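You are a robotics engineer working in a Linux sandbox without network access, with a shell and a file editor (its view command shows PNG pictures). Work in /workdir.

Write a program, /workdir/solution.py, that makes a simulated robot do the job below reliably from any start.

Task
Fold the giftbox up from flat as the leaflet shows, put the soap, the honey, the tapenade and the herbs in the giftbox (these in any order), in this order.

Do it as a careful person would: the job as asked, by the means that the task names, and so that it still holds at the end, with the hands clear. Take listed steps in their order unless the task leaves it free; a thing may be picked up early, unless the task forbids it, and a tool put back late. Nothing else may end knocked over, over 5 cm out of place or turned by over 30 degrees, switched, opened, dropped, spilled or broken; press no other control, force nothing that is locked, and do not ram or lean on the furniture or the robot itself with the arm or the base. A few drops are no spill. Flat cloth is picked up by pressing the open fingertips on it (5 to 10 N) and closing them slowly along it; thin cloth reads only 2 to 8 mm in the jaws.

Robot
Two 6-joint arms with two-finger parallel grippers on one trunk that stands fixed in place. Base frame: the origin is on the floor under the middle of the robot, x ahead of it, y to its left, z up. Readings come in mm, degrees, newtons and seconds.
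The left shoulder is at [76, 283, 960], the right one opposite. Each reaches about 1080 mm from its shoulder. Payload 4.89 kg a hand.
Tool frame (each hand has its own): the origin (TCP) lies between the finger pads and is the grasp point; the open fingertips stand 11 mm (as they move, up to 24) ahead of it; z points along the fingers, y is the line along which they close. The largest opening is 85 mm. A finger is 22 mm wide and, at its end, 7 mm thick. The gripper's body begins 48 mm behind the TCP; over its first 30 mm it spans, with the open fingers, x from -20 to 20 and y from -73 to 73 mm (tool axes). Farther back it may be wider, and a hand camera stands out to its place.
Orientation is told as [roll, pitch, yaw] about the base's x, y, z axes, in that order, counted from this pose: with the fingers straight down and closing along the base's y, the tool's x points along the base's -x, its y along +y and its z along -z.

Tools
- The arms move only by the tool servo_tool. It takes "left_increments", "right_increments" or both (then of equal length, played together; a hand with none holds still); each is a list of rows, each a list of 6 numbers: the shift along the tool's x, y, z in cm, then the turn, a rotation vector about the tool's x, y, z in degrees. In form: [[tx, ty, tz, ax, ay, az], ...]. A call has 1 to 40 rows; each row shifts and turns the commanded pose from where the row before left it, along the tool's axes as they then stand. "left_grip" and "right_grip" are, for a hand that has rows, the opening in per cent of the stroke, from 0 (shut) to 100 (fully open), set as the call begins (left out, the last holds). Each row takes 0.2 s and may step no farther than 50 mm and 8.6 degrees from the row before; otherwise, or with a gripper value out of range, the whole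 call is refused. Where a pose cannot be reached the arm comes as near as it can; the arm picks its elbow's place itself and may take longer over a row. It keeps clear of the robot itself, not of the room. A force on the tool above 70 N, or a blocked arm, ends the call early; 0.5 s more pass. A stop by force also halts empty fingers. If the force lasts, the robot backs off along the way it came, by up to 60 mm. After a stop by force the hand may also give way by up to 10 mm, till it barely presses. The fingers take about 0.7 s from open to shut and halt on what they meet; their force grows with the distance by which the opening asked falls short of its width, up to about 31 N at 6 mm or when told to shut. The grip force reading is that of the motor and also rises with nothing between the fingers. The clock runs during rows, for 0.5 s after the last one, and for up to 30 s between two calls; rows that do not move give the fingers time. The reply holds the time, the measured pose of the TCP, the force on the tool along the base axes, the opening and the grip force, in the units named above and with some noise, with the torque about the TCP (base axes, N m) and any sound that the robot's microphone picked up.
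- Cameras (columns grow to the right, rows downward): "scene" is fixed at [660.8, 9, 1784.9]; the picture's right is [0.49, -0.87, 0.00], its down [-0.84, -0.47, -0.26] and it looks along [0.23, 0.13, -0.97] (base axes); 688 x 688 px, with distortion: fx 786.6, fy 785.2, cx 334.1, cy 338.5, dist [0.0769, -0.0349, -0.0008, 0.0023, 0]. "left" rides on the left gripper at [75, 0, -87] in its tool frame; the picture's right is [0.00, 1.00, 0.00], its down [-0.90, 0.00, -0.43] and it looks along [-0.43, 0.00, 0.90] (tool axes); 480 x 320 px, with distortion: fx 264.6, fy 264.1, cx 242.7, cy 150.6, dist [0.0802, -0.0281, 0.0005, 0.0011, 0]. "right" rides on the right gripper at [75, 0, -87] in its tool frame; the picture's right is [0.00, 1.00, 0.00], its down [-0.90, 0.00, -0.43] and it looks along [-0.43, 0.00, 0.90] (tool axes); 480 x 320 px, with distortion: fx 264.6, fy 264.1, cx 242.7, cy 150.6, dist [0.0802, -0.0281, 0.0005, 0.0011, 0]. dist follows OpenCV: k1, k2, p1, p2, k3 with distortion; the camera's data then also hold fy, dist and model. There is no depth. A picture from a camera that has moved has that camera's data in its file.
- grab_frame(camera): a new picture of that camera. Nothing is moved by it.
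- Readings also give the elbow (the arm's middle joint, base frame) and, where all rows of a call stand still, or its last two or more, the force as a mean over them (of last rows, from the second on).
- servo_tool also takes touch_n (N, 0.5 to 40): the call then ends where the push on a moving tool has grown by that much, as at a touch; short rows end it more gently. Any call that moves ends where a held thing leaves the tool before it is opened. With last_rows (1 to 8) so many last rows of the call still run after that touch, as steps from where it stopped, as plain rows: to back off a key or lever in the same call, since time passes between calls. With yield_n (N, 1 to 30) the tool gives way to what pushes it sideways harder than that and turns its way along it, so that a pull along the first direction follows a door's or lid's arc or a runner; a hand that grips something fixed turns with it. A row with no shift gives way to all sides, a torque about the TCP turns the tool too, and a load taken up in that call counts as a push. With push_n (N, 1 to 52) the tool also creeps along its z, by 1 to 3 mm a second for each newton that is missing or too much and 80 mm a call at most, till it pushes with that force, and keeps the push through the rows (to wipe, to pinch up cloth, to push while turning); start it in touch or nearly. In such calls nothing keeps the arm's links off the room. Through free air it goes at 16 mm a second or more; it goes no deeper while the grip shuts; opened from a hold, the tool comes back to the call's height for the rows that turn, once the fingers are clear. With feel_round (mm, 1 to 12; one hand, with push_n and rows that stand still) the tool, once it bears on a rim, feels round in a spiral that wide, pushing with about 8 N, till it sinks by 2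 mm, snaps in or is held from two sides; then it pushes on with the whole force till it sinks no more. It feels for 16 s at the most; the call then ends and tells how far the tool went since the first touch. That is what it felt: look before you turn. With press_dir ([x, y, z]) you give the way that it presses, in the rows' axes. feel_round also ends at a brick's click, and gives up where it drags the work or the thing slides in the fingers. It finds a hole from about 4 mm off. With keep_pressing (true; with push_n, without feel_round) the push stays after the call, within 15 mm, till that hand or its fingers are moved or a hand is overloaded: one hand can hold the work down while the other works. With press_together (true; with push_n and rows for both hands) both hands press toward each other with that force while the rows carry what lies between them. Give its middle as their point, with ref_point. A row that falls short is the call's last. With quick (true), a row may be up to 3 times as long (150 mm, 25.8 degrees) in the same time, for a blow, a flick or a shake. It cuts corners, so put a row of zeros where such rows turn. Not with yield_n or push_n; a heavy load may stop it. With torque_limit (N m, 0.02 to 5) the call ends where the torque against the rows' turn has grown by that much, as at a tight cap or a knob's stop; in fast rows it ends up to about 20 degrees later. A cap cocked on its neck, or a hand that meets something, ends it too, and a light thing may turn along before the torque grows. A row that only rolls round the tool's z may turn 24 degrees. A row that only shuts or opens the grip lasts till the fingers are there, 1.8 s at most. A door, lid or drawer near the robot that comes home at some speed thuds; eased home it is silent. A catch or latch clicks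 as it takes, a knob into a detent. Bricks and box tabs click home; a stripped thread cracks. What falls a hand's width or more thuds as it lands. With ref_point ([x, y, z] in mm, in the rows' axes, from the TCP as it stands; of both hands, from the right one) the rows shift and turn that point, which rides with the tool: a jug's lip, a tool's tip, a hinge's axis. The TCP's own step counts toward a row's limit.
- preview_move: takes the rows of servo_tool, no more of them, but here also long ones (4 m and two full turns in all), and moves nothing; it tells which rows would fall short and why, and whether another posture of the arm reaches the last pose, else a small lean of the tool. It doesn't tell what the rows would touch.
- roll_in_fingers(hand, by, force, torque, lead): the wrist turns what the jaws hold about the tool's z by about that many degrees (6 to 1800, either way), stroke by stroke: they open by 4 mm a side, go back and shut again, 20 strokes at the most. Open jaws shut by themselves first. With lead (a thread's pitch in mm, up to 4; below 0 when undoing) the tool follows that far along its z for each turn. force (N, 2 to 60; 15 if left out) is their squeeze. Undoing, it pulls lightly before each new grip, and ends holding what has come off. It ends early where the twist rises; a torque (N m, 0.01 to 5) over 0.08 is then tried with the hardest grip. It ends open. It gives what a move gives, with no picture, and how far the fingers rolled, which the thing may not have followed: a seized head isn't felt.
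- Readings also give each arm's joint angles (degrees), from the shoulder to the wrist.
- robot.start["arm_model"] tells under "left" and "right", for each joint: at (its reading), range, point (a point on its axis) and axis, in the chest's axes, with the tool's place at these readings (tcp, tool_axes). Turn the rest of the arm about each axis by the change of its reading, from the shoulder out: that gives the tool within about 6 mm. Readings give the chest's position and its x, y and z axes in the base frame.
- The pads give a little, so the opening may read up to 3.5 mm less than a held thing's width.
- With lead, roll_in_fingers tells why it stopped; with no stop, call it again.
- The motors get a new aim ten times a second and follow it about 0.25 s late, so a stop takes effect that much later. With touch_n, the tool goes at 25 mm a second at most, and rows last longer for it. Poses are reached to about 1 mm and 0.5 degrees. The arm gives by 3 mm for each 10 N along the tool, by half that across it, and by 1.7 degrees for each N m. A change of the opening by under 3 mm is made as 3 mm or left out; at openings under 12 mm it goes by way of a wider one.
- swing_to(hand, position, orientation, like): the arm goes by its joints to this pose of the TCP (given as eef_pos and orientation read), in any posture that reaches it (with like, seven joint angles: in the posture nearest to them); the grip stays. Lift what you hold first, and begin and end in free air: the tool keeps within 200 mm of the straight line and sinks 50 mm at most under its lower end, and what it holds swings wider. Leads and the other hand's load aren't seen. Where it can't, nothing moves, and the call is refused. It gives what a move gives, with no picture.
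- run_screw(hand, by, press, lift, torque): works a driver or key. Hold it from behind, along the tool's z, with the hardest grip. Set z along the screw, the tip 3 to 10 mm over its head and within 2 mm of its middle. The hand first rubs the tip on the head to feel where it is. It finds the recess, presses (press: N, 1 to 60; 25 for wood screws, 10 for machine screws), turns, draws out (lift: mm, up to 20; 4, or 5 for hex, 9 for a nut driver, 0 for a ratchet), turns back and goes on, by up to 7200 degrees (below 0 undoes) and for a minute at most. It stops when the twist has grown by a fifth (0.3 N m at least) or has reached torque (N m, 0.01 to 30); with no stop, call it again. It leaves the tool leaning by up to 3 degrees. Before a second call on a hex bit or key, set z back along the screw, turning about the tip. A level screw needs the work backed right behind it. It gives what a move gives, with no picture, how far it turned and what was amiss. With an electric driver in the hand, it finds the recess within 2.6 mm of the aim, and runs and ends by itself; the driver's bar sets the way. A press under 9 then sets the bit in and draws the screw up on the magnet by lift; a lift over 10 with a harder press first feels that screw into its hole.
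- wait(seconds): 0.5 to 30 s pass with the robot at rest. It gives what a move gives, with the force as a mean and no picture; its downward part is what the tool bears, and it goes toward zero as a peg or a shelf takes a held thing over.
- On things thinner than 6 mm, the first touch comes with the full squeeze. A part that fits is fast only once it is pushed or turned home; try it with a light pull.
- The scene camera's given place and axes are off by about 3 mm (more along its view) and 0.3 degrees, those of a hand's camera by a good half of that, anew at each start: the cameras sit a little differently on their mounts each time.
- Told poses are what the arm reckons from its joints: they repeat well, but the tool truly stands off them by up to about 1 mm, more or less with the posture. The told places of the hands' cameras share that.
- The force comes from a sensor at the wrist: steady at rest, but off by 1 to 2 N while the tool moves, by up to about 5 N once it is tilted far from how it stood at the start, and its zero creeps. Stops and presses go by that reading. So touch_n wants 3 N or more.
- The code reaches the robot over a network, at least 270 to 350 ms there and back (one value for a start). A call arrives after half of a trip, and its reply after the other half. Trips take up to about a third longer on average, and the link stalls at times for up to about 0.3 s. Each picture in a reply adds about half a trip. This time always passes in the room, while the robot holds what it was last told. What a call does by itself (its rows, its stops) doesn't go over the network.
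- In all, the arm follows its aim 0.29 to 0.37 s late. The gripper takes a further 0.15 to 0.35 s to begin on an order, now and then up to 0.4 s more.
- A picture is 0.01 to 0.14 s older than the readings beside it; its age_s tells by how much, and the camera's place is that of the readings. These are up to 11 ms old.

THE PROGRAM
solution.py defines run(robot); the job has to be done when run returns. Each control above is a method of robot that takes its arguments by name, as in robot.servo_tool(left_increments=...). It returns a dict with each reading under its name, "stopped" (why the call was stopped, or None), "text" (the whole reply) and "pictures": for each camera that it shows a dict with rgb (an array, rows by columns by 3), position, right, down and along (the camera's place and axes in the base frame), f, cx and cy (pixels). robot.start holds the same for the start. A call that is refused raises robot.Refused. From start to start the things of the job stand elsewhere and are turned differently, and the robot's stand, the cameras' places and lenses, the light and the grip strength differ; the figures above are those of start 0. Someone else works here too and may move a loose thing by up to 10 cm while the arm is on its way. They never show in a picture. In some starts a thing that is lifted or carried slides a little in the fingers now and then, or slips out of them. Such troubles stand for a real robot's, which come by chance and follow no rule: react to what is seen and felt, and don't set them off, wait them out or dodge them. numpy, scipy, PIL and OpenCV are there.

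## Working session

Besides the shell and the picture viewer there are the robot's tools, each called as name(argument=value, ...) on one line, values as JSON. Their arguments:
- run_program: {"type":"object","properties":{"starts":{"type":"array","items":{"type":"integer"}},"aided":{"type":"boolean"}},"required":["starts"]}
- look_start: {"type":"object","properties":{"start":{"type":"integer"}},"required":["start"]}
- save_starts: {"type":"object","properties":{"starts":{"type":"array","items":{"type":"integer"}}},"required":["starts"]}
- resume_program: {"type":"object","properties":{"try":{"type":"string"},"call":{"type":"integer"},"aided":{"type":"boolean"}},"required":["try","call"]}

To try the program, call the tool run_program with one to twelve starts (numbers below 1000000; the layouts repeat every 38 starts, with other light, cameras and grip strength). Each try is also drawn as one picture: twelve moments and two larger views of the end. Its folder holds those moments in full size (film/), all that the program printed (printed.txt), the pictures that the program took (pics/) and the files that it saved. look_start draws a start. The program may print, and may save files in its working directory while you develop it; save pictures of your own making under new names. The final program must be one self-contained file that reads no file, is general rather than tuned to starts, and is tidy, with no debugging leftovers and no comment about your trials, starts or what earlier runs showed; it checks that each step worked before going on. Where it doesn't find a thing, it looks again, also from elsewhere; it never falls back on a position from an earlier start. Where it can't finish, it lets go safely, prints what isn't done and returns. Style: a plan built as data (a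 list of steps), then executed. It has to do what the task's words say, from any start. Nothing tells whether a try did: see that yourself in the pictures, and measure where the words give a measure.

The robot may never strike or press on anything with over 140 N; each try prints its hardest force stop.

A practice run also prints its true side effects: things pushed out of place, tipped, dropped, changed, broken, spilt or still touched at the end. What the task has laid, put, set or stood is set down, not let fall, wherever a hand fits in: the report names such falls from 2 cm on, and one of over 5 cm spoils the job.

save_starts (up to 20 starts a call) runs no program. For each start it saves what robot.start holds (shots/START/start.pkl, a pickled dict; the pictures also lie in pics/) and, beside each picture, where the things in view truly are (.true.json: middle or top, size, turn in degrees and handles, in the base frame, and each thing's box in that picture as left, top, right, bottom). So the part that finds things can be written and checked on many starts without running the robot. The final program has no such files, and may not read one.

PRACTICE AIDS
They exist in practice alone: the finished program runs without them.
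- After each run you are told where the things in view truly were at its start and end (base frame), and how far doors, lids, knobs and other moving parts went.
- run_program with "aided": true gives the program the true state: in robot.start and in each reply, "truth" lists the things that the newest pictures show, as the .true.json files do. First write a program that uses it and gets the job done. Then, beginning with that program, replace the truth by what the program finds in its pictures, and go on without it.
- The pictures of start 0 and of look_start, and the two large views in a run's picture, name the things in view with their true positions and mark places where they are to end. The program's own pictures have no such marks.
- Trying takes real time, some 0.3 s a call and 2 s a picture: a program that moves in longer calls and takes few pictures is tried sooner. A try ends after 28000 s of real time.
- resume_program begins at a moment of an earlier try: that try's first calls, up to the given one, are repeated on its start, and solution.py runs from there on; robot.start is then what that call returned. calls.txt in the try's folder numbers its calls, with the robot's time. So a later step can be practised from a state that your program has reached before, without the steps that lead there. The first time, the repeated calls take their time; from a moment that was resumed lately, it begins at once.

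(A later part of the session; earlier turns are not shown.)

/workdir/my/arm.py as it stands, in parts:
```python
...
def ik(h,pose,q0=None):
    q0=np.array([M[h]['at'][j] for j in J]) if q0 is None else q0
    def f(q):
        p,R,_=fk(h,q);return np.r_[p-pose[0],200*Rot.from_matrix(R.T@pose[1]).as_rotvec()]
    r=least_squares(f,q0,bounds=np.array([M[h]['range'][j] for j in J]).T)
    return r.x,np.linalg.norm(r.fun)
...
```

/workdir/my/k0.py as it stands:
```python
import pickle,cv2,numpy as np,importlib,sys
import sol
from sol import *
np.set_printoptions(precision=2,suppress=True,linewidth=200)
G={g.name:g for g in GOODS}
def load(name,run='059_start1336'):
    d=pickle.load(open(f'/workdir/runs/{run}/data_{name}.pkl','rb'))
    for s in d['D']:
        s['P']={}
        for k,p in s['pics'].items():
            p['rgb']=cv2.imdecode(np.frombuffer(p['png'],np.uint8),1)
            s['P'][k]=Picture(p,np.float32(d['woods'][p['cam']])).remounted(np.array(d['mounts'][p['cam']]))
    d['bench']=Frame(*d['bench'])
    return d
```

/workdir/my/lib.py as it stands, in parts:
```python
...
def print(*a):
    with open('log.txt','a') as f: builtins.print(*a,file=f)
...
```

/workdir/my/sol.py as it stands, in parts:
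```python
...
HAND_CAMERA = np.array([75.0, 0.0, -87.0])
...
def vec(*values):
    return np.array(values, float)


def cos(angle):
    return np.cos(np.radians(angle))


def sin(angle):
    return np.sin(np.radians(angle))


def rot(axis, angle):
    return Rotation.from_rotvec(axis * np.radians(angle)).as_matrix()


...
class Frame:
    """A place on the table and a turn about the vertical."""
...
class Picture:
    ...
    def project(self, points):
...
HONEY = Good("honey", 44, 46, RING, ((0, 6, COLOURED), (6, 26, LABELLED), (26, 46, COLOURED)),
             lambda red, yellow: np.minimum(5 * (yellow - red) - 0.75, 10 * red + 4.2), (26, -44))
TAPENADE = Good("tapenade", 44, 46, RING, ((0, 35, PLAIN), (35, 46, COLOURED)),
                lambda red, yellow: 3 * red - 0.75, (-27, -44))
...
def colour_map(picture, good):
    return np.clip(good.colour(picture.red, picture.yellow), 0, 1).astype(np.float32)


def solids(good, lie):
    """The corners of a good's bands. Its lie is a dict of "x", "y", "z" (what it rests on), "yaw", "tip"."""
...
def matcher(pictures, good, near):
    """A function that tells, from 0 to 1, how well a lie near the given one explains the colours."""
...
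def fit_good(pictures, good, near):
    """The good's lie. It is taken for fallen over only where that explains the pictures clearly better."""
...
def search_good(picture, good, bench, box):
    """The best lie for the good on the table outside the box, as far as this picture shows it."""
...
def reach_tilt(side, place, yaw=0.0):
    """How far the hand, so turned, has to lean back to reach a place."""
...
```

View /workdir/my/k_tapenade.png

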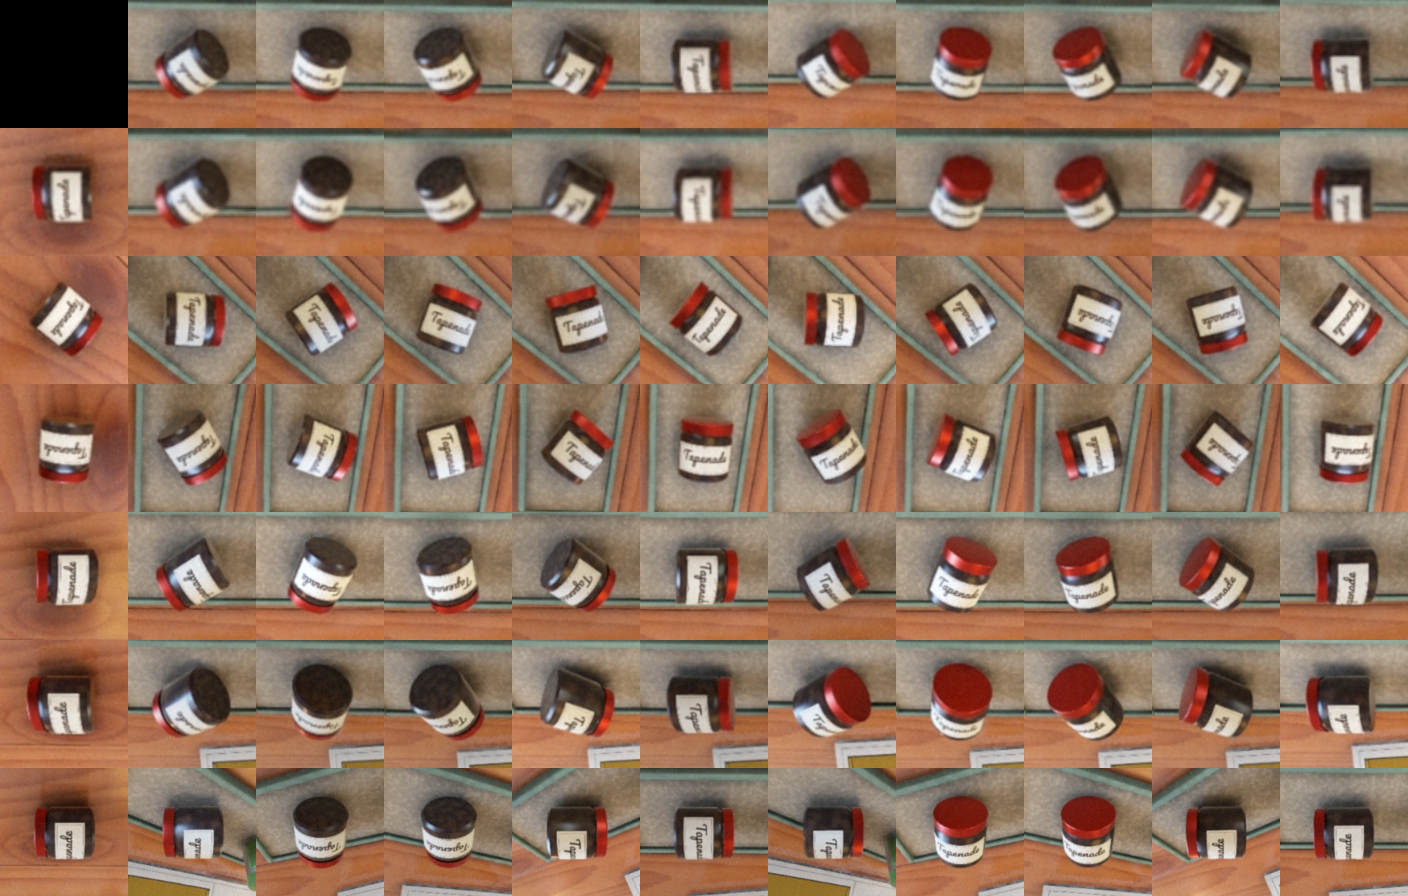

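View /workdir/my/k_herbs.png

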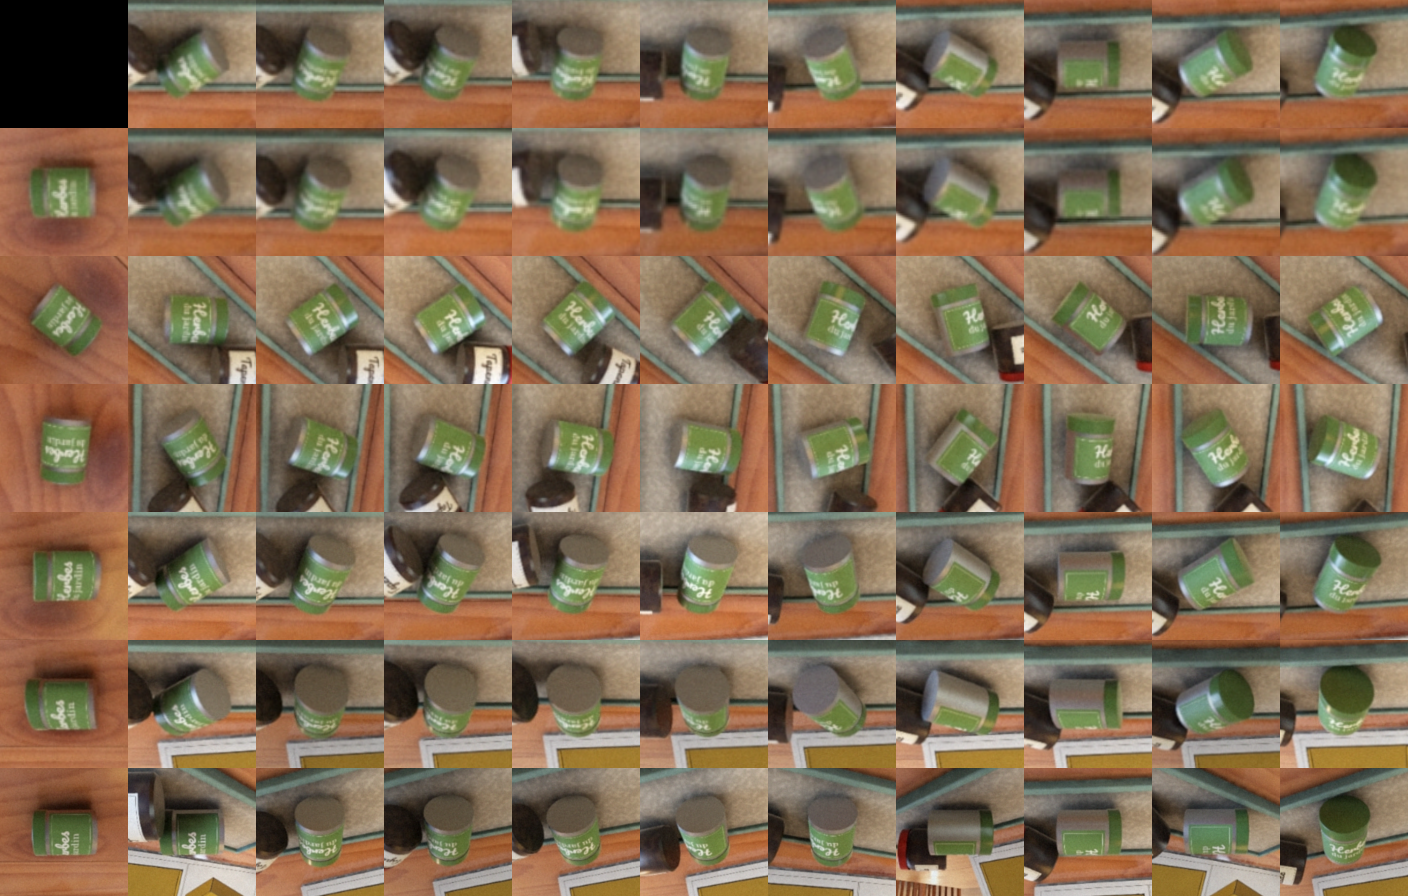

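View /workdir/my/k_honey.png

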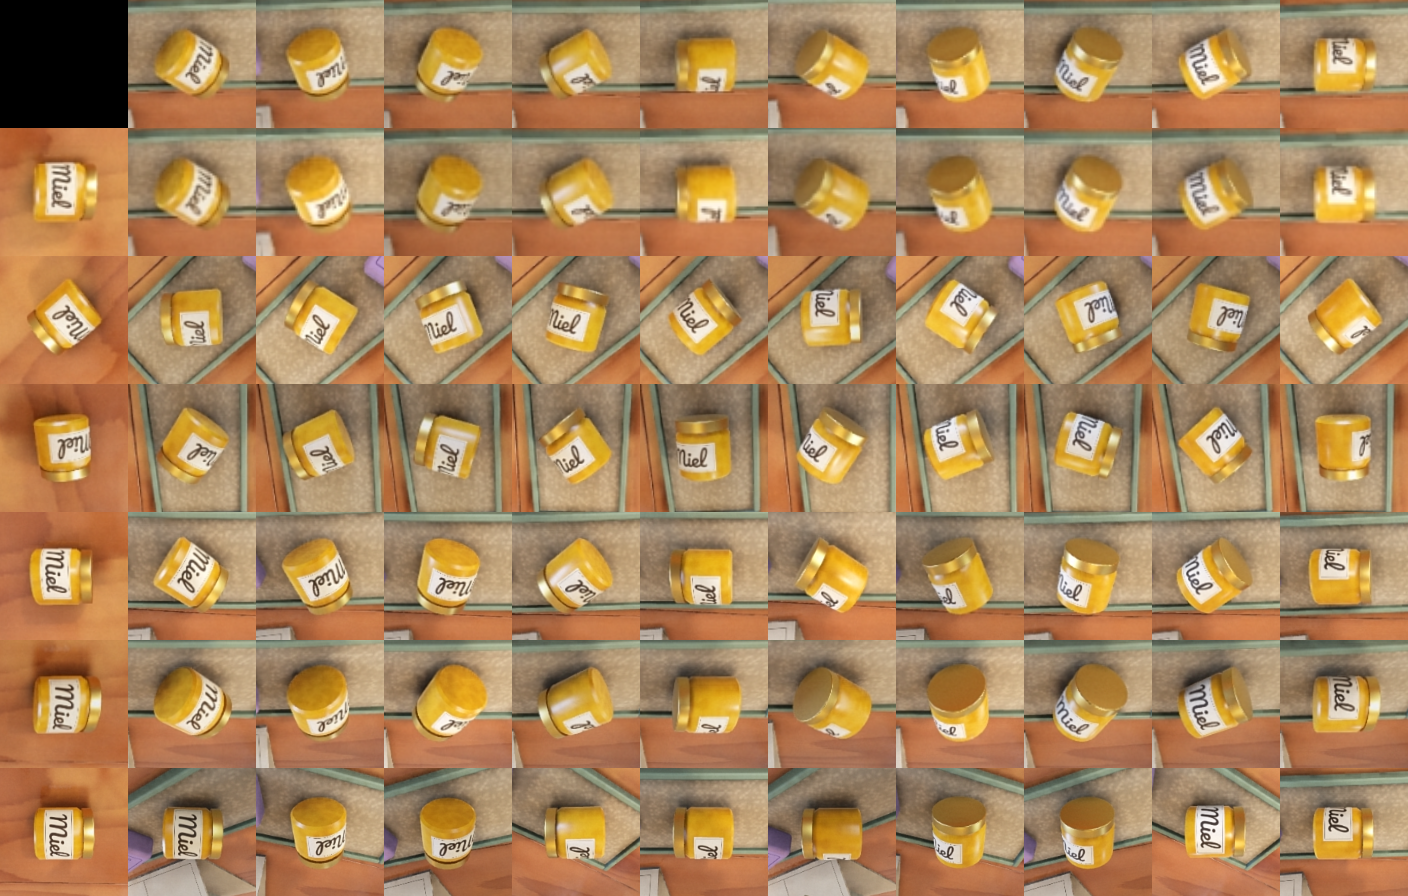

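```bash
cd /workdir/my && cat > k2.py <<'EOF'
from k0 import *
import time
def err(l,s,g):
    if 'x' not in l: return '   none            '
    c=solids(g,l).reshape(-1,3);c=(c.max(0)+c.min(0))/2
    e=c-s['truth']['centre'];dy=(l['yaw']-s['truth']['yaw']-90+180)%360-180
    return '%.2f e%3.0f z%+3.0f %s%+4.0f'%(l['match'],np.linalg.norm(e[:2]),e[2],'T' if l['tip'] else 'u',dy)
if __name__=='__main__':
  for name in sys.argv[1:]:
    d=load(name);g=G[name];print(name,'search far|mid|top ; fit ab | a,top | a,side | top,side')
    for s in d['D']:
        c=s['truth']['centre'];out=[]
        for k in ('far','mid','top'): out.append(err(search_good(s['P'][k],g,d['bench'],d['box']),s,g))
        near=dict(x=c[0]+6,y=c[1]-5,z=d['box']['z']+8,yaw=0,swell=0.0,tip=0)
        for ks in ('a b','a top','a side','top side'):
            l=fit_good([s['P'][k] for k in ks.split()],g,near);out.append(err(l,s,g)+' h%.2f'%matcher([s['P']['hover']],g,l)(l))
        print('%4.0f'%s['truth']['yaw'],' | '.join(out),flush=True)
EOF
(python3 k2.py tapenade > k2_t.txt &  python3 k2.py herbs > k2_h.txt; wait; python3 k2.py honey > k2_o.txt); cat k2_t.txt k2_h.txt k2_o.txt
```

```text
tapenade search far|mid|top ; fit ab | a,top | a,side | top,side
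 180    none             | 0.71 e  3 z +9 T  +4 | 0.74 e  1 z +9 T  -2 | 0.83 e  2 z +0 T  +2 h0.78 | 0.82 e  1 z -3 T  +2 h0.79 | 0.82 e  2 z +0 T  +2 h0.78 | 0.84 e  2 z-21 T  -1 h0.53
-144    none             |    none             |    none             | 0.64 e  3 z -1 T  +8 h0.79 | 0.72 e  2 z -4 T  +2 h0.75 | 0.73 e  4 z-12 T  +0 h0.72 | 0.72 e  6 z-17 T  +5 h0.29
-108    none             |    none             | 0.65 e  3 z +1 T  +2 | 0.55 e 19 z +2 u +18 h0.58 | 0.75 e  5 z +4 T  +8 h0.51 | 0.71 e  9 z -1 T  +6 h0.42 | 0.85 e  4 z+15 T +12 h0.54
 -72 0.75 e  2 z +1 T -10 | 0.65 e  2 z +1 T -13 | 0.74 e  1 z +1 T  -2 | 0.79 e  3 z -2 T  -6 h0.74 | 0.80 e  3 z +3 T  +6 h0.70 | 0.80 e  1 z -4 T  -6 h0.71 | 0.83 e 38 z +1 T-179 h0.10
 -36 0.76 e  1 z +1 T  -4 | 0.72 e  1 z +1 T  -2 | 0.78 e 36 z +1 T+179 | 0.82 e  5 z +0 T -12 h0.80 | 0.84 e  2 z +0 T  -1 h0.78 | 0.83 e  1 z +2 T  +2 h0.80 | 0.91 e  2 z -1 T  +2 h0.77
   0 0.74 e 37 z +1 T-172 | 0.70 e 39 z +1 T-168 | 0.80 e 35 z +1 T-179 | 0.79 e  1 z +0 T  -2 h0.77 | 0.81 e  1 z +0 T  -6 h0.78 | 0.77 e  2 z +0 T -10 h0.79 | 0.84 e  1 z +0 T  -2 h0.63
  36 0.86 e  4 z +1 T -14 | 0.86 e  8 z +1 T -16 | 0.79 e 36 z +1 T-174 | 0.92 e  1 z -1 T  -9 h0.77 | 0.85 e 35 z +0 T+174 h0.72 | 0.86 e 35 z -0 T+174 h0.68 | 0.86 e 35 z -1 T-180 h0.70
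  72 0.87 e  7 z +1 T -28 | 0.88 e  7 z +1 T -30 | 0.64 e  1 z +1 T  +0 | 0.92 e  4 z -2 T -16 h0.95 | 0.89 e  4 z +4 T  +0 h0.75 | 0.88 e  5 z +1 T  +1 h0.71 | 0.93 e  6 z +6 T  +2 h0.69
 108 0.88 e  4 z +1 T +16 | 0.89 e  6 z +1 T +19 | 0.63 e  6 z +1 T  +2 | 0.98 e  0 z -0 T  +1 h0.98 | 0.90 e  1 z +1 T  -4 h0.94 | 0.93 e  2 z +0 T  +3 h0.92 | 0.95 e  4 z +4 T  -2 h0.70
 144 0.80 e 38 z +1 T-180 | 0.84 e 38 z +1 T-180 | 0.74 e  0 z +1 T  +2 | 0.85 e  4 z -2 T +12 h0.47 | 0.80 e  7 z +9 T  +4 h0.76 | 0.81 e  8 z +9 T  +4 h0.76 | 0.82 e  1 z-19 T  +0 h0.65
-180    none             |    none             | 0.71 e  1 z +1 T  +2 | 0.76 e  3 z -1 T +13 h0.75 | 0.77 e  1 z -0 T  +3 h0.76 | 0.77 e  1 z -1 T  +3 h0.76 | 0.79 e  0 z-17 T  -2 h0.66
herbs search far|mid|top ; fit ab | a,top | a,side | top,side
 180    none             | 0.92 e  3 z +8 T  +2 | 0.90 e  3 z +8 T  +0 | 0.93 e  1 z +3 T  +0 h0.91 | 0.94 e  4 z +1 T-179 h0.91 | 0.93 e  1 z -0 T  +0 h0.89 | 0.93 e  0 z -2 T  +0 h0.85
-144 0.84 e  1 z +0 T  +6 | 0.81 e  2 z +0 T  +3 | 0.91 e  1 z +0 T  +1 | 0.84 e  0 z -0 T  +4 h0.85 | 0.89 e  1 z -0 T  +2 h0.84 | 0.88 e  0 z -1 T  +3 h0.83 | 0.90 e  1 z -2 T  +3 h0.80
-107 0.86 e  3 z +1 T  +3 | 0.84 e  4 z +1 T  +5 | 0.86 e  5 z +1 T-180 | 0.88 e  0 z -1 T  +2 h0.88 | 0.86 e  1 z -3 T  +1 h0.86 | 0.87 e  1 z -1 T  +3 h0.87 | 0.87 e  4 z +4 T  +3 h0.82
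-109 0.83 e  3 z +0 T  +4 | 0.84 e  3 z +0 T  +3 | 0.87 e  4 z +0 T-178 | 0.86 e  1 z -1 T  +3 h0.86 | 0.85 e  0 z -1 T  +3 h0.86 | 0.85 e  1 z -1 T  +3 h0.86 | 0.86 e 10 z +6 T +95 h0.59
 -98 0.86 e  3 z +0 T  +2 | 0.85 e  3 z +0 T  +2 | 0.85 e  5 z +0 T-178 | 0.88 e  0 z -1 T  +0 h0.89 | 0.85 e  0 z -3 T  +2 h0.87 | 0.87 e  0 z -2 T  +2 h0.87 | 0.88 e  5 z +6 T  +3 h0.79
 -98 0.85 e 34 z +0 T-163 | 0.87 e 32 z +0 T-117 | 0.80 e  1 z +0 T  +2 | 0.85 e  2 z +3 T  +1 h0.91 | 0.84 e  3 z +2 T  +2 h0.87 | 0.85 e  3 z +2 T  +2 h0.88 | 0.88 e 12 z+10 T+100 h0.69
 -73 0.91 e  2 z +0 T  +2 | 0.90 e  3 z +0 T  -1 | 0.87 e  2 z +0 T  +4 | 0.89 e  1 z +2 T  +1 h0.90 | 0.89 e  2 z -2 T  +3 h0.88 | 0.90 e  2 z -0 T  +2 h0.89 | 0.89 e  0 z +5 T  +3 h0.72
 -36 0.79 e 14 z +7 u -54 | 0.78 e 18 z +7 u -54 | 0.89 e  1 z +1 T  +2 | 0.80 e 11 z +9 T-178 h0.50 | 0.88 e  1 z +0 T  +3 h0.74 | 0.86 e  1 z +2 T  +3 h0.73 | 0.90 e  1 z +7 T  +4 h0.63
   1 0.85 e 10 z +0 T +13 | 0.85 e  7 z +0 T  +7 | 0.92 e  5 z +0 T-179 | 0.81 e  2 z -0 T  -1 h0.79 | 0.89 e  6 z+10 T-179 h0.72 | 0.87 e  1 z +6 T  +3 h0.75 | 0.92 e  2 z +2 T  +3 h0.75
  36 0.87 e  1 z +0 T  +2 | 0.85 e  2 z +0 T  +1 | 0.92 e  4 z +0 T-180 | 0.88 e  4 z -2 T  +4 h0.72 | 0.90 e  0 z +3 T  +1 h0.77 | 0.89 e  0 z +3 T  +1 h0.78 | 0.92 e  1 z +1 T  +0 h0.78
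  72 0.89 e  1 z +0 T  +1 | 0.90 e  2 z +0 T  +4 | 0.83 e  5 z +0 T-180 | 0.94 e  1 z -0 T  +3 h0.96 | 0.86 e  1 z -0 T  +1 h0.96 | 0.88 e  1 z -0 T  +2 h0.96 | 0.87 e 12 z -4 T -84 h0.80
honey search far|mid|top ; fit ab | a,top | a,side | top,side
   1 0.68 e129 z +9 T+175 | 0.74 e 52 z +9 T+140 | 0.75 e 39 z +9 T +71 | 0.80 e  2 z -2 T  -3 h0.76 | 0.71 e  8 z-12 T  -3 h0.71 | 0.77 e  2 z -3 T  +1 h0.73 | 0.72 e  6 z-11 T  -3 h0.71
 -36 0.91 e  1 z +1 T  -2 | 0.92 e  0 z +1 T  -2 | 0.80 e  2 z +1 T  +1 | 0.92 e  0 z +1 T  -2 h0.85 | 0.84 e  2 z -2 T  -2 h0.85 | 0.86 e  1 z -1 T  -2 h0.84 | 0.83 e  1 z -9 T  +0 h0.73
 -70 0.91 e  1 z +1 T  -1 | 0.91 e  1 z +1 T  -1 | 0.79 e  3 z +1 T  +1 | 0.92 e  2 z +0 T  -2 h0.91 | 0.85 e  2 z -0 T  +0 h0.90 | 0.88 e  2 z -1 T  +0 h0.90 | 0.83 e  2 z +0 T  +0 h0.89
-107 0.88 e  2 z +1 T  -2 | 0.90 e  2 z +1 T  -3 | 0.73 e  3 z +1 T  -1 | 0.91 e  1 z +0 T  +1 h0.92 | 0.83 e  3 z -1 T  -1 h0.92 | 0.84 e  2 z -0 T  -3 h0.91 | 0.76 e  3 z -2 T  -3 h0.90
-142 0.85 e  2 z +1 T  +0 | 0.86 e  1 z +1 T  +1 | 0.80 e  2 z +1 T  -1 | 0.87 e  1 z -1 T  +0 h0.86 | 0.81 e  2 z -1 T  +1 h0.84 | 0.83 e  1 z +0 T  +0 h0.85 | 0.79 e  5 z+11 T  +0 h0.71
-179 0.89 e  2 z +1 T  -1 | 0.90 e  1 z +1 T  -1 | 0.81 e  1 z +1 T  -1 | 0.90 e  1 z +0 T  +3 h0.88 | 0.83 e  1 z +0 T  +1 h0.88 | 0.85 e  0 z +0 T  +2 h0.88 | 0.81 e  1 z +0 T  +0 h0.88
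 146 0.92 e  0 z +1 T  +2 | 0.93 e  2 z +1 T  +4 | 0.78 e  1 z +1 T  +0 | 0.93 e  1 z -1 T  +2 h0.96 | 0.83 e  0 z -1 T  +2 h0.96 | 0.87 e  1 z -1 T  +2 h0.96 | 0.80 e  1 z +0 T  -1 h0.95
 110 0.92 e  1 z +1 T  +3 | 0.93 e  1 z +1 T  +4 | 0.77 e  1 z +1 T  +0 | 0.94 e  1 z +1 T  +1 h0.92 | 0.85 e  0 z +0 T  +1 h0.92 | 0.86 e  0 z +0 T  +2 h0.92 | 0.78 e  1 z +2 T  +0 h0.90
  74 0.88 e  0 z +1 T  -3 | 0.88 e  0 z +1 T  +0 | 0.78 e  1 z +1 T  +0 | 0.91 e  0 z +0 T  +0 h0.92 | 0.83 e  1 z -1 T  +0 h0.92 | 0.84 e  0 z +0 T  +0 h0.92 | 0.78 e  1 z +4 T  +0 h0.85
  37 0.87 e  0 z +1 T  -5 | 0.88 e  0 z +1 T  -5 | 0.80 e  3 z +1 T  -1 | 0.92 e  0 z +0 T  -2 h0.86 | 0.85 e  2 z -2 T  -3 h0.84 | 0.86 e  2 z -2 T  -4 h0.84 | 0.79 e  5 z -9 T  -2 h0.77
   1 0.85 e  1 z +1 T  -4 | 0.85 e  1 z +1 T  -5 | 0.85 e  3 z +1 T  -1 | 0.86 e  2 z -0 T  -4 h0.84 | 0.86 e  2 z +0 T  -1 h0.84 | 0.87 e  2 z -0 T  +0 h0.83 | 0.86 e  3 z +6 T  +0 h0.72
```

```bash
cd /workdir/my && ls ../shots | head -50 | tr '\n' ' '; ls ../shots/0 ../shots/0/pics 2>/dev/null; ls ../runs/059_start1336 | head -20; ls ../runs/059_start1336/pics | wc -l; cat > k3.py <<'EOF'
from k0 import *
d=load('tapenade');rows=[]
for k in ('far','top','b'):
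    R=[[],[],[]]
    for s in d['D']:
        P=s['P'][k];c=vec(*s['truth']['centre']);u=P.project(c);r=55*P.focal[0]/np.linalg.norm(c-P.eye)
        M=np.float32([[r/48,0,u[0]-r],[0,r/48,u[1]-r]])
        w=lambda im:cv2.warpAffine(np.float32(im),M,(96,96),flags=cv2.WARP_INVERSE_MAP|cv2.INTER_LINEAR)
        R[0].append(w(np.clip(P.red,0,1)));R[1].append(w(colour_map(P,TAPENADE)));R[2].append(w(np.clip(-P.log[...,0]/2,0,1)))
        if k=='top':
            print(np.percentile(w(P.log[...,0]),[1,3,6,10,25,50,75,95]),np.percentile(w(P.red),[80,90,95,97,98,99,99.7]))
    rows+=[np.hstack(r) for r in R]
cv2.imwrite('m.png',cv2.applyColorMap(np.uint8(np.vstack(rows)*255),cv2.COLORMAP_TURBO))
EOF
python3 k3.py
```

```text
0 1 10 11 12 13 14 15 16 17 18 19 2 20 21 22 23 24 25 26 27 28 29 3 30 31 32 33 34 35 36 37 38 39 4 5 6 7 8 9 ../shots/0:
pics
start.pkl

../shots/0/pics:
000_left.json
000_left.png
000_left.true.json
000_right.json
000_right.png
000_right.true.json
000_scene.json
000_scene.png
000_scene.true.json
calls.txt
data_herbs.pkl
data_honey.pkl
data_tapenade.pkl
film
film.png
log.txt
pics
printed.txt
solution.py
state1285.pkl
state498.pkl
state794.pkl
state832.pkl
state871.pkl
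state910.pkl
state949.pkl
state988.pkl
truth.pkl
762
[-0.88 -0.67 -0.45 -0.32 -0.17 -0.07  0.01  0.2 ] [0.07 0.09 0.14 0.24 0.57 0.79 0.9 ]
[-1.02 -0.81 -0.61 -0.51 -0.39 -0.27 -0.14  0.06] [-0.03  0.03  0.08  0.15  0.52  0.71  0.86]
[-1.03 -0.81 -0.63 -0.55 -0.41 -0.29 -0.16  0.06] [-0.03  0.03  0.08  0.14  0.46  0.73  0.84]
[-1.02 -0.83 -0.63 -0.53 -0.39 -0.26 -0.14  0.08] [-0.03  0.04  0.09  0.34  0.54  0.71  0.8 ]
[-1.04 -0.88 -0.62 -0.52 -0.38 -0.27 -0.16  0.05] [-0.03  0.04  0.1   0.45  0.64  0.81  0.88]
[-0.98 -0.8  -0.54 -0.44 -0.31 -0.19 -0.08  0.12] [-0.03  0.04  0.09  0.43  0.73  0.87  0.91]
[-0.97 -0.76 -0.56 -0.43 -0.31 -0.17 -0.02  0.16] [-0.02  0.03  0.09  0.4   0.69  0.8   0.86]
[-1.07 -0.83 -0.59 -0.49 -0.36 -0.25 -0.12  0.11] [-0.03  0.03  0.09  0.17  0.44  0.69  0.78]
[-1.03 -0.86 -0.62 -0.51 -0.36 -0.24 -0.12  0.11] [-0.03  0.03  0.08  0.13  0.39  0.7   0.84]
[-1.03 -0.86 -0.61 -0.51 -0.38 -0.25 -0.14  0.08] [-0.03  0.03  0.08  0.14  0.55  0.75  0.85]
[-0.88 -0.71 -0.51 -0.4  -0.26 -0.14 -0.03  0.17] [-0.03  0.03  0.07  0.12  0.47  0.79  0.89]
```

View /workdir/my/m.png

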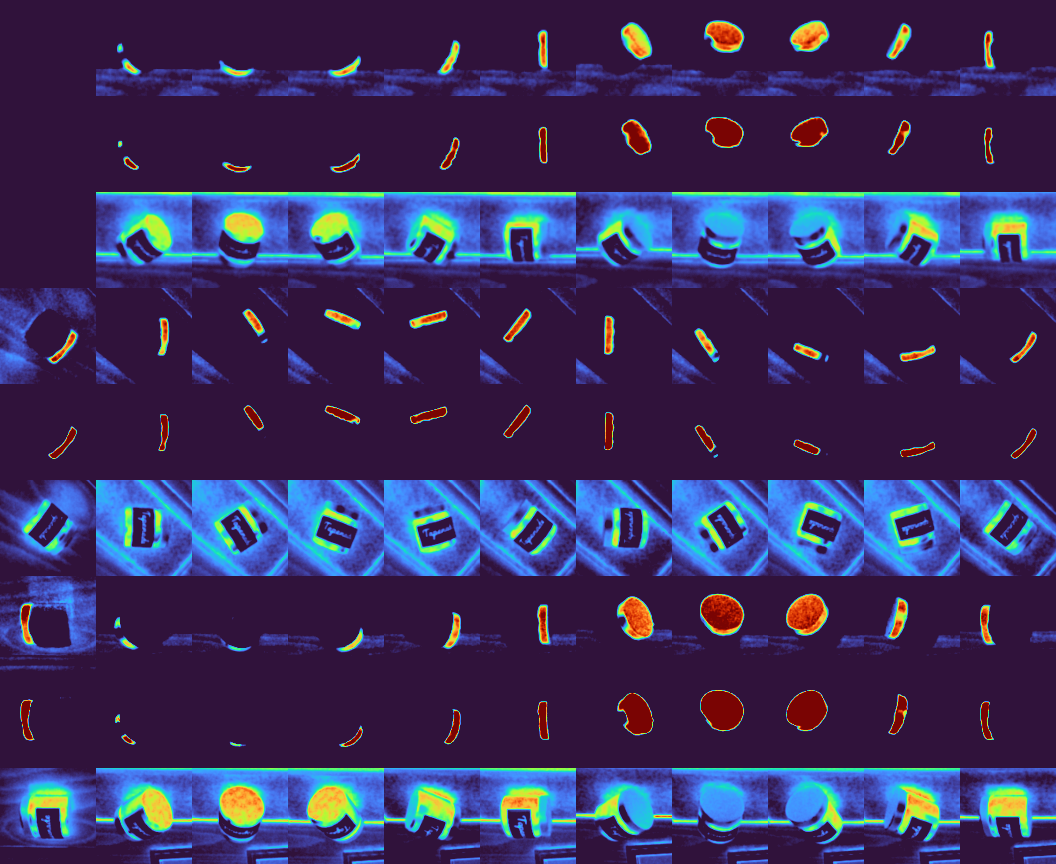

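```bash
cd /workdir/my && cat > k4.py <<'EOF'
from k0 import *
d=load('honey');s=d['D'][0];rows=[]
for k in ('far','mid','top'):
    P=s['P'][k]
    c=lambda im:cv2.applyColorMap(np.uint8(np.clip(im,0,1)*255),cv2.COLORMAP_TURBO)
    rows.append(np.hstack([s['pics'][k]['rgb'][...,::-1],c(P.card/1.2),c(colour_map(P,HONEY))]))
cv2.imwrite('m.png',np.vstack(rows))
EOF
python3 k4.py
```

```text
(no output)
```

View /workdir/my/m.png

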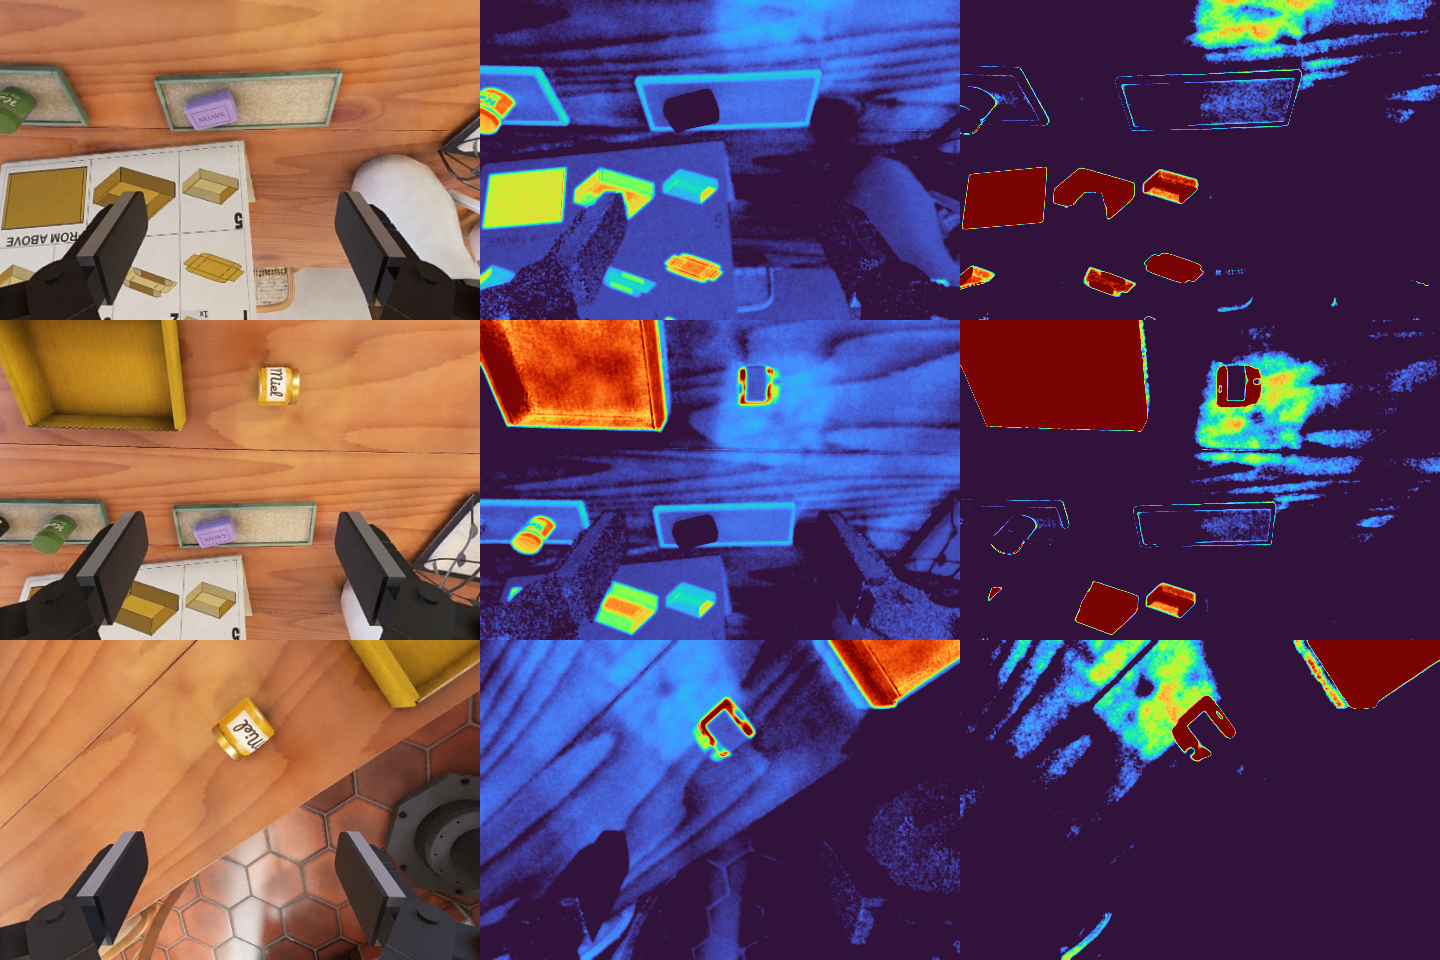

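```bash
cd /workdir && grep -c "out of reach" runs/0[345]*/log.txt | grep -v ":0"; grep -h -B1 "out of reach" runs/05[6789]*/log.txt | cut -c1-260 | head -40; cat my/arm.py | head -60; grep -h "FIT1 tap" runs/059*/log.txt | tail -12
```

```text
runs/037_start24/log.txt:2
runs/038_start14/log.txt:1
runs/043_start31/log.txt:1
runs/055_start1336/log.txt:3
runs/056_start1336/log.txt:2
runs/057_start1336/log.txt:5
runs/058_start1336/log.txt:6
runs/059_start1336/log.txt:3
 .697 r [ 983.6 -115.3  866.4] F [-0.2 -1.  -0.2] w 0.0 oF 0.6 
  TEXT 697 ['right hand out of reach, approached as far as the arm can: row 1 (row 1: joint 3 at its end (1 is at the shoulder); short by 11.0 mm and 0.0 degrees)']
--
 .698 r [ 981.6 -116.2  887.6] F [-0.1 -1.1 -1. ] w 0.0 oF 0.2 
  TEXT 698 ['right hand out of reach, approached as far as the arm can: row 1 (row 1: joint 3 at its end (1 is at the shoulder); short by 22.0 mm and 0.0 degrees)']
--
 .237 r [ 766.7 -189.1  881. ] F [-1.3 -0.4  1.2] w 39.2 oF 0.6 
  TEXT 237 ['right hand out of reach, approached as far as the arm can: row 17 (row 17: joint 3 at its end (1 is at the shoulder); short by 1.0 mm and 8.0 degrees)']
 .238 r [ 771.3 -190.5  866.4] F [-1.3 -0.2  1.5] w 39.2 oF 0.2 
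  TEXT 238 ['right hand out of reach, approached as far as the arm can: row 4 (row 4: joint 3 at its end (1 is at the shoulder); short by 6.0 mm and 0.0 degrees)']
--
 .251 r [ 768.8 -189.4  875.5] F [-1.1 -0.7 -0.2] w 44.0 oF 0.3 
  TEXT 251 ['right hand out of reach, approached as far as the arm can: row 16 (row 16: joint 3 at its end (1 is at the shoulder); short by 1.0 mm and 4.0 degrees)']
 .252 r [ 772.  -189.2  866.6] F [-1.3 -0.1  0.5] w 44.0 oF 0.4 
  TEXT 252 ['right hand out of reach, approached as far as the arm can: row 3 (row 3: joint 3 at its end (1 is at the shoulder); short by 6.0 mm and 0.0 degrees)']
--
 .254 r [ 770.8 -189.9  877.6] F [-1.8 -0.2  0. ] w 44.0 oF 0.4 
  TEXT 254 ['right hand out of reach, approached as far as the arm can: row 1 (row 1: joint 3 at its end (1 is at the shoulder); short by 33.0 mm and 0.0 degrees)']
--
 .248 r [ 722.  -164.1  956.2] F [ 0.7  0.  -0.2] w 85.2 oF 0.4 
  TEXT 248 ['right hand out of reach, approached as far as the arm can: row 22 (row 22: joint 6 at its end (1 is at the shoulder); short by 3.0 mm and 6.0 degrees)']
--
 .270 r [923.7 -81.6 951.6] F [ 0.4 -0.1 -0.2] w 85.2 oF 0.5 
  TEXT 270 ['right hand out of reach, approached as far as the arm can: row 22 (row 22: joint 6 at its end (1 is at the shoulder); short by 2.0 mm and 8.0 degrees)']
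--
 .295 r [931.3 -97.8 950. ] F [ 0.6 -0.4 -0.4] w 84.8 oF 0.3 
  TEXT 295 ['right hand out of reach, approached as far as the arm can: row 22 (row 22: joint 6 at its end (1 is at the shoulder); short by 2.0 mm and 8.0 degrees)']
--
 .303 r [964. -69. 858.] F [ 1.2  1.3 -0.7] w 84.8 oF 0.2 
  TEXT 303 ['right hand out of reach, approached as far as the arm can: row 8 (row 8: joint 3 at its end (1 is at the shoulder); short by 12.0 mm and 8.0 degrees)']
--
 .305 r [969.2 -74.6 847.2] F [ 0.5  1.3 -0.6] w 84.8 oF 0.4 
  TEXT 305 ['right hand out of reach, approached as far as the arm can: row 4 (row 4: joint 3 at its end (1 is at the shoulder); short by 6.0 mm and 0.0 degrees)']
--
 .307 r [967.6 -75.4 878.3] F [ 1.1  1.  -1.4] w 84.8 oF 0.0 
  TEXT 307 ['right hand out of reach, approached as far as the arm can: row 2 (row 2: joint 3 at its end (1 is at the shoulder); short by 32.0 mm and 0.0 degrees)']
--
 .345 l [973.2 288.2 962.5] F [0.2 0.  0.6] w 85.2 oF 0.1 
  TEXT 345 ['left hand out of reach, approached as far as the arm can: row 7 (row 7: joint 3 at its end (1 is at the shoulder); short by 5.0 mm and 4.0 degrees)']
--
from lib import *
import pickle
from scipy.optimize import least_squares
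M=pickle.load(open('/workdir/shots/0/start.pkl','rb'))['arm_model']
J=[0,1,3,4,5,6]
def fk(h,q):
    m=M[h];R=np.eye(3);t=np.zeros(3);pts=[]
    for j,a in zip(J,q):
        p=A(*m['point'][j]);pts.append(R@p+t+960*Z)
        r=rot(m['axis'][j],a-m['at'][j]);t=t+R@(p-r@p);R=R@r
    return R@A(*m['tcp'])+t+960*Z,R@np.array(m['tool_axes']).T,pts
def ik(h,pose,q0=None):
    q0=np.array([M[h]['at'][j] for j in J]) if q0 is None else q0
    def f(q):
        p,R,_=fk(h,q);return np.r_[p-pose[0],200*Rot.from_matrix(R.T@pose[1]).as_rotvec()]
    r=least_squares(f,q0,bounds=np.array([M[h]['range'][j] for j in J]).T)
    return r.x,np.linalg.norm(r.fun)
def segs(h,pose):
    q,e=ik(h,pose);p,R,P=fk(h,q)
    return {'fore':(P[2],P[3]),'w1':(P[3],P[4]),'w2':(P[4],P[5]),'w3':(P[5],p-142*R[:,2]),'hand':(p-142*R[:,2],p-60*R[:,2]),'cam':(p+R@A(75,0,-87),)*2},q,e
def clear(L,Rr,n=4):
    a,qa,ea=segs('left',L);b,qb,eb=segs('right',Rr);out=[];t=np.linspace(0,1,25)[:,None]
    for i,(p,q) in a.items():
        for j,(r,s) in b.items():
            out.append((round(np.linalg.norm((p+t*(q-p))[:,None]-(r+t*(s-r))[None],axis=2).min()),i+'-'+j))
    return ' '.join('%s:%d'%(n_,d) for d,n_ in sorted(out)[:n])+' | qL%s qR%s err %.0f %.0f'%(qa.round().astype(int),qb.round().astype(int),ea,eb)
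if __name__=='__main__':
    RL=rot(X,-40);RR=rot(Y,-35)@rot(Z,90)
    for o,yaw in (((718,114),-2),((668,18),-3),((714,52),1),((727,91),-3)):
        B=Frame(A(*o,765),yaw)
        print(clear(B.at((20,20,0),RL,(0,7,24)),B.at((-97,0,-22),RR,(0,-7,24))))
        print(clear(B.at((20,20,0),RL,(0,7,24)),B.at((-35,0,15),RR,(0,-7,24))))
    B=Frame(A(806,87,765),-6)
    print(clear(B.at((40,20,0),RL,(0,7,24)),B.at((-39,0,23),tip=(-11,0,24))))
  FIT1 tapenade [1015.8 -205.2  774. ] yaw 150 tip 90 m 0.97 ERR [ 29.8 -13.2   1. ] -1.0 0
```

```bash
cd /workdir && python3 - <<'EOF'
import json,glob,numpy as np
R={}
for i in range(38):
    t=json.load(open(f'shots/{i}/pics/000_scene.true.json'))
    t=t.get('things',t) if isinstance(t,dict) else t
    for x in t:
        if x['name'] in('soap','honey','tapenade','herbs') or 'leaf' in x['name'] or 'tray' in x['name']: R.setdefault(x['name'],[]).append(x.get('centre') or x.get('top'))
for k,v in R.items():
    v=np.array(v);print(k,len(v),v.min(0),v.max(0),'D',np.sort(np.hypot(v[:,0]-60,420-abs(v[:,1]))).round()[[0,1,2,5,len(v)//2,-3,-1]] if len(v)>6 else '')
EOF
```

```text
soap 38 [892. 146. 786.] [1000.  270.  786.] D [856. 865. 872. 897. 949. 970. 971.]
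honey 38 [903.  82. 796.] [1001.  380.  796.] D [847. 852. 865. 875. 936. 947. 953.]
tapenade 38 [ 903. -247.  796.] [1031.  -81.  796.] D [876. 885. 888. 905. 947. 982. 986.]
herbs 38 [ 902. -238.  798.] [1017.   25.  798.] D [ 880.  921.  924.  941.  984. 1011. 1011.]
gift tray 4 [ 922. -133.  771.] [987. 210. 771.] D 
```

```bash
cd /workdir/my && grep -h -B1 "out of reach" ../runs/0{37,38,43,59}*/log.txt | cut -c1-260; cat > k5.py <<'EOF'
import arm
from k0 import *
sight=vec(-sin(13),0,cos(13))
def vp(p,d,t,r): return Frame(p,0).pose((0,0,0),rot(Y,-t)@rot(Z,r),HAND_CAMERA+d*sight)
for y in (20,200,380):
  for x in (700,800,860,900,930,960,1000,1050,1100):
    p=vec(x,y,773);t=reach_tilt(1,p);out=[]
    for seq in ([vp(p+(0,30,25),230,t+3,0)],[vp(p+(0,30,25),230,t+7,0)],[vp(p+(0,-50,25),230,t+28,0)],[vp(p+25*Z,230,t+3,r) for r in(0,70,140)],[vp(p+25*Z,230,t*0.7+3,r) for r in(0,70,140)],[vp(p+25*Z,230,t+3,r) for r in(0,85)]):
        q=None
        for pose in seq: q,e=arm.ik('left',pose,q)
        out.append('e%2.0f el%3.0f j6%5.0f'%(e,q[2],q[5]))
    print(x,y,'t%2d'%t,' | '.join(out))
print([arm.M['left']['range'][j] for j in arm.J])
EOF
python3 k5.py
```

```text
 .238 l [ 914.2  399.7 1057.5] F [ 0.9 -0.8 -1.1] w 0.0 oF 0.3 
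  TEXT 238 ['left hand out of reach, approached as far as the arm can: row 8 (row 8: joint 3 at its end (1 is at the shoulder); short by 18.0 mm and 0.0 degrees)']
--
left_elbow: [440.9, 463.9, 1144.0]
left hand out of reach, approached as far as the arm can: row 8 (row 8: joint 3 at its end (1 is at the shoulder); short by 18.0 mm and 0.0 degrees)
--
 .29 r [ 693.2  110.7 1022.2] F [0.  1.  0.3] w 85.2 oF 0.3 
  TEXT 29 ['right hand out of reach, approached as far as the arm can: row 11 (row 11: joint 3 at its end (1 is at the shoulder); short by 6.0 mm and 1.0 degrees)']
--
 .6 r [ 733.5   46.6 1020.7] F [ 0.8  0.5 -0.4] w 85.3 oF 0.5 
  TEXT 6 ['right hand out of reach, approached as far as the arm can: row 4 (row 4: joint 3 at its end (1 is at the shoulder); short by 4.0 mm and 1.0 degrees)']
--
 .345 l [973.2 288.2 962.5] F [0.2 0.  0.6] w 85.2 oF 0.1 
  TEXT 345 ['left hand out of reach, approached as far as the arm can: row 7 (row 7: joint 3 at its end (1 is at the shoulder); short by 5.0 mm and 4.0 degrees)']
--
 .437 l [973.5 288.2 963.9] F [-0.5  0.   0.9] w 85.2 oF -0.2 
  TEXT 437 ['left hand out of reach, approached as far as the arm can: row 7 (row 7: joint 3 at its end (1 is at the shoulder); short by 3.0 mm and 3.0 degrees)']
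--
 .483 l [970.3 285.9 962.6] F [-0.3  0.4  0.2] w 85.2 oF 0.2 
  TEXT 483 ['left hand out of reach, approached as far as the arm can: row 7 (row 7: joint 3 at its end (1 is at the shoulder); short by 4.0 mm and 4.0 degrees)']
700 20 t 0 e 0 el 71 j6   19 | e 0 el 77 j6   20 | e 0 el 91 j6   28 | e 0 el 77 j6  162 | e 0 el 77 j6  162 | e 0 el 75 j6  106
800 20 t 0 e 0 el 47 j6   17 | e 0 el 55 j6   18 | e 0 el 75 j6   24 | e 0 el 56 j6  159 | e 0 el 56 j6  159 | e 0 el 52 j6  103
860 20 t 0 e 0 el 21 j6   16 | e 0 el 35 j6   16 | e 0 el 63 j6   23 | e 0 el 38 j6  158 | e 0 el 38 j6  158 | e 0 el 31 j6  102
900 20 t 9 e 0 el 33 j6   16 | e 0 el 44 j6   16 | e 0 el 66 j6   21 | e 0 el 46 j6  158 | e 0 el 40 j6  158 | e 0 el 41 j6  102
930 20 t17 e 0 el 43 j6   16 | e 0 el 51 j6   16 | e 0 el 67 j6   19 | e 0 el 53 j6  158 | e 0 el 43 j6  157 | e 0 el 49 j6  102
960 20 t24 e 0 el 47 j6   15 | e 0 el 54 j6   15 | e 0 el 66 j6   17 | e 0 el 57 j6  157 | e 0 el 44 j6  157 | e 0 el 53 j6  101
1000 20 t35 e 0 el 54 j6   14 | e 0 el 59 j6   14 | e 0 el 62 j6   13 | e 0 el 61 j6  155 | e 0 el 46 j6  156 | e 0 el 58 j6  100
1050 20 t51 e 0 el 57 j6   11 | e 0 el 60 j6   10 | e 0 el 46 j6    5 | e 0 el 61 j6  152 | e 0 el 48 j6  154 | e 0 el 60 j6   96
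1100 20 t60 e 0 el 48 j6    8 | e 0 el 49 j6    7 | e 0 el  2 j6    1 | e 0 el 50 j6  149 | e 0 el 40 j6  153 | e 0 el 49 j6   94
700 200 t 0 e 0 el 86 j6    5 | e 0 el 92 j6    5 | e 0 el110 j6   13 | e 0 el 93 j6  147 | e 0 el 93 j6  147 | e 0 el 90 j6   91
800 200 t 0 e 0 el 65 j6    4 | e 0 el 72 j6    4 | e 0 el 94 j6   11 | e 0 el 74 j6  146 | e 0 el 74 j6  146 | e 0 el 70 j6   90
860 200 t 0 e 0 el 48 j6    4 | e 0 el 57 j6    4 | e 0 el 83 j6   10 | e 0 el 59 j6  145 | e 0 el 59 j6  145 | e 0 el 54 j6   90
900 200 t 0 e 0 el 33 j6    4 | e 0 el 44 j6    4 | e 0 el 75 j6   10 | e 0 el 48 j6  145 | e 0 el 48 j6  145 | e 0 el 41 j6   89
930 200 t 1 e 0 el 19 j6    4 | e 0 el 35 j6    4 | e 0 el 70 j6    9 | e 0 el 39 j6  145 | e 0 el 39 j6  145 | e 0 el 31 j6   89
960 200 t 8 e 0 el 31 j6    4 | e 0 el 43 j6    4 | e 0 el 72 j6    9 | e 0 el 47 j6  145 | e 0 el 41 j6  145 | e 0 el 40 j6   89
1000 200 t17 e 0 el 40 j6    4 | e 0 el 49 j6    4 | e 0 el 73 j6    8 | e 0 el 53 j6  145 | e 0 el 42 j6  145 | e 0 el 47 j6   89
1050 200 t30 e 0 el 50 j6    3 | e 0 el 57 j6    3 | e 0 el 71 j6    6 | e 0 el 60 j6  144 | e 0 el 45 j6  144 | e 0 el 56 j6   89
1100 200 t45 e 0 el 57 j6    3 | e 0 el 60 j6    3 | e 0 el 61 j6    3 | e 0 el 63 j6  144 | e 0 el 48 j6  144 | e 0 el 60 j6   88
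700 380 t 0 e 0 el 91 j6  -11 | e 0 el 97 j6  -12 | e 0 el120 j6   -5 | e 0 el 99 j6  130 | e 0 el 99 j6  130 | e 0 el 95 j6   74
800 380 t 0 e 0 el 71 j6  -10 | e 0 el 77 j6  -10 | e 0 el104 j6   -4 | e 0 el 80 j6  131 | e 0 el 80 j6  131 | e 0 el 76 j6   76
860 380 t 0 e 0 el 55 j6   -9 | e 0 el 63 j6   -9 | e 0 el 93 j6   -3 | e 0 el 66 j6  132 | e 0 el 66 j6  132 | e 0 el 61 j6   76
900 380 t 0 e 0 el 42 j6   -8 | e 0 el 52 j6   -9 | e 0 el 85 j6   -3 | e 0 el 56 j6  132 | e 0 el 56 j6  132 | e 0 el 49 j6   77
930 380 t 0 e 0 el 28 j6   -8 | e 0 el 41 j6   -8 | e 0 el 79 j6   -3 | e 0 el 46 j6  132 | e 0 el 46 j6  132 | e 0 el 38 j6   77
960 380 t 1 e 0 el  8 j6   -8 | e 0 el 31 j6   -8 | e 0 el 73 j6   -3 | e 0 el 37 j6  133 | e 0 el 36 j6  133 | e 0 el 27 j6   77
1000 380 t11 e 0 el 32 j6   -8 | e 0 el 43 j6   -8 | e 0 el 77 j6   -3 | e 0 el 49 j6  133 | e 0 el 40 j6  133 | e 0 el 41 j6   77
1050 380 t23 e 0 el 44 j6   -8 | e 0 el 52 j6   -8 | e 0 el 77 j6   -2 | e 0 el 57 j6  133 | e 0 el 43 j6  133 | e 0 el 51 j6   78
1100 380 t37 e 0 el 53 j6   -7 | e 0 el 59 j6   -7 | e 0 el 72 j6   -2 | e 0 el 63 j6  134 | e 0 el 46 j6  133 | e 0 el 59 j6   78
[[-170.0, 170.0], [-95.0, 112.0], [2.0, 164.0], [-66.0, 273.0], [-170.0, 170.0], [-175.0, 175.0]]
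```

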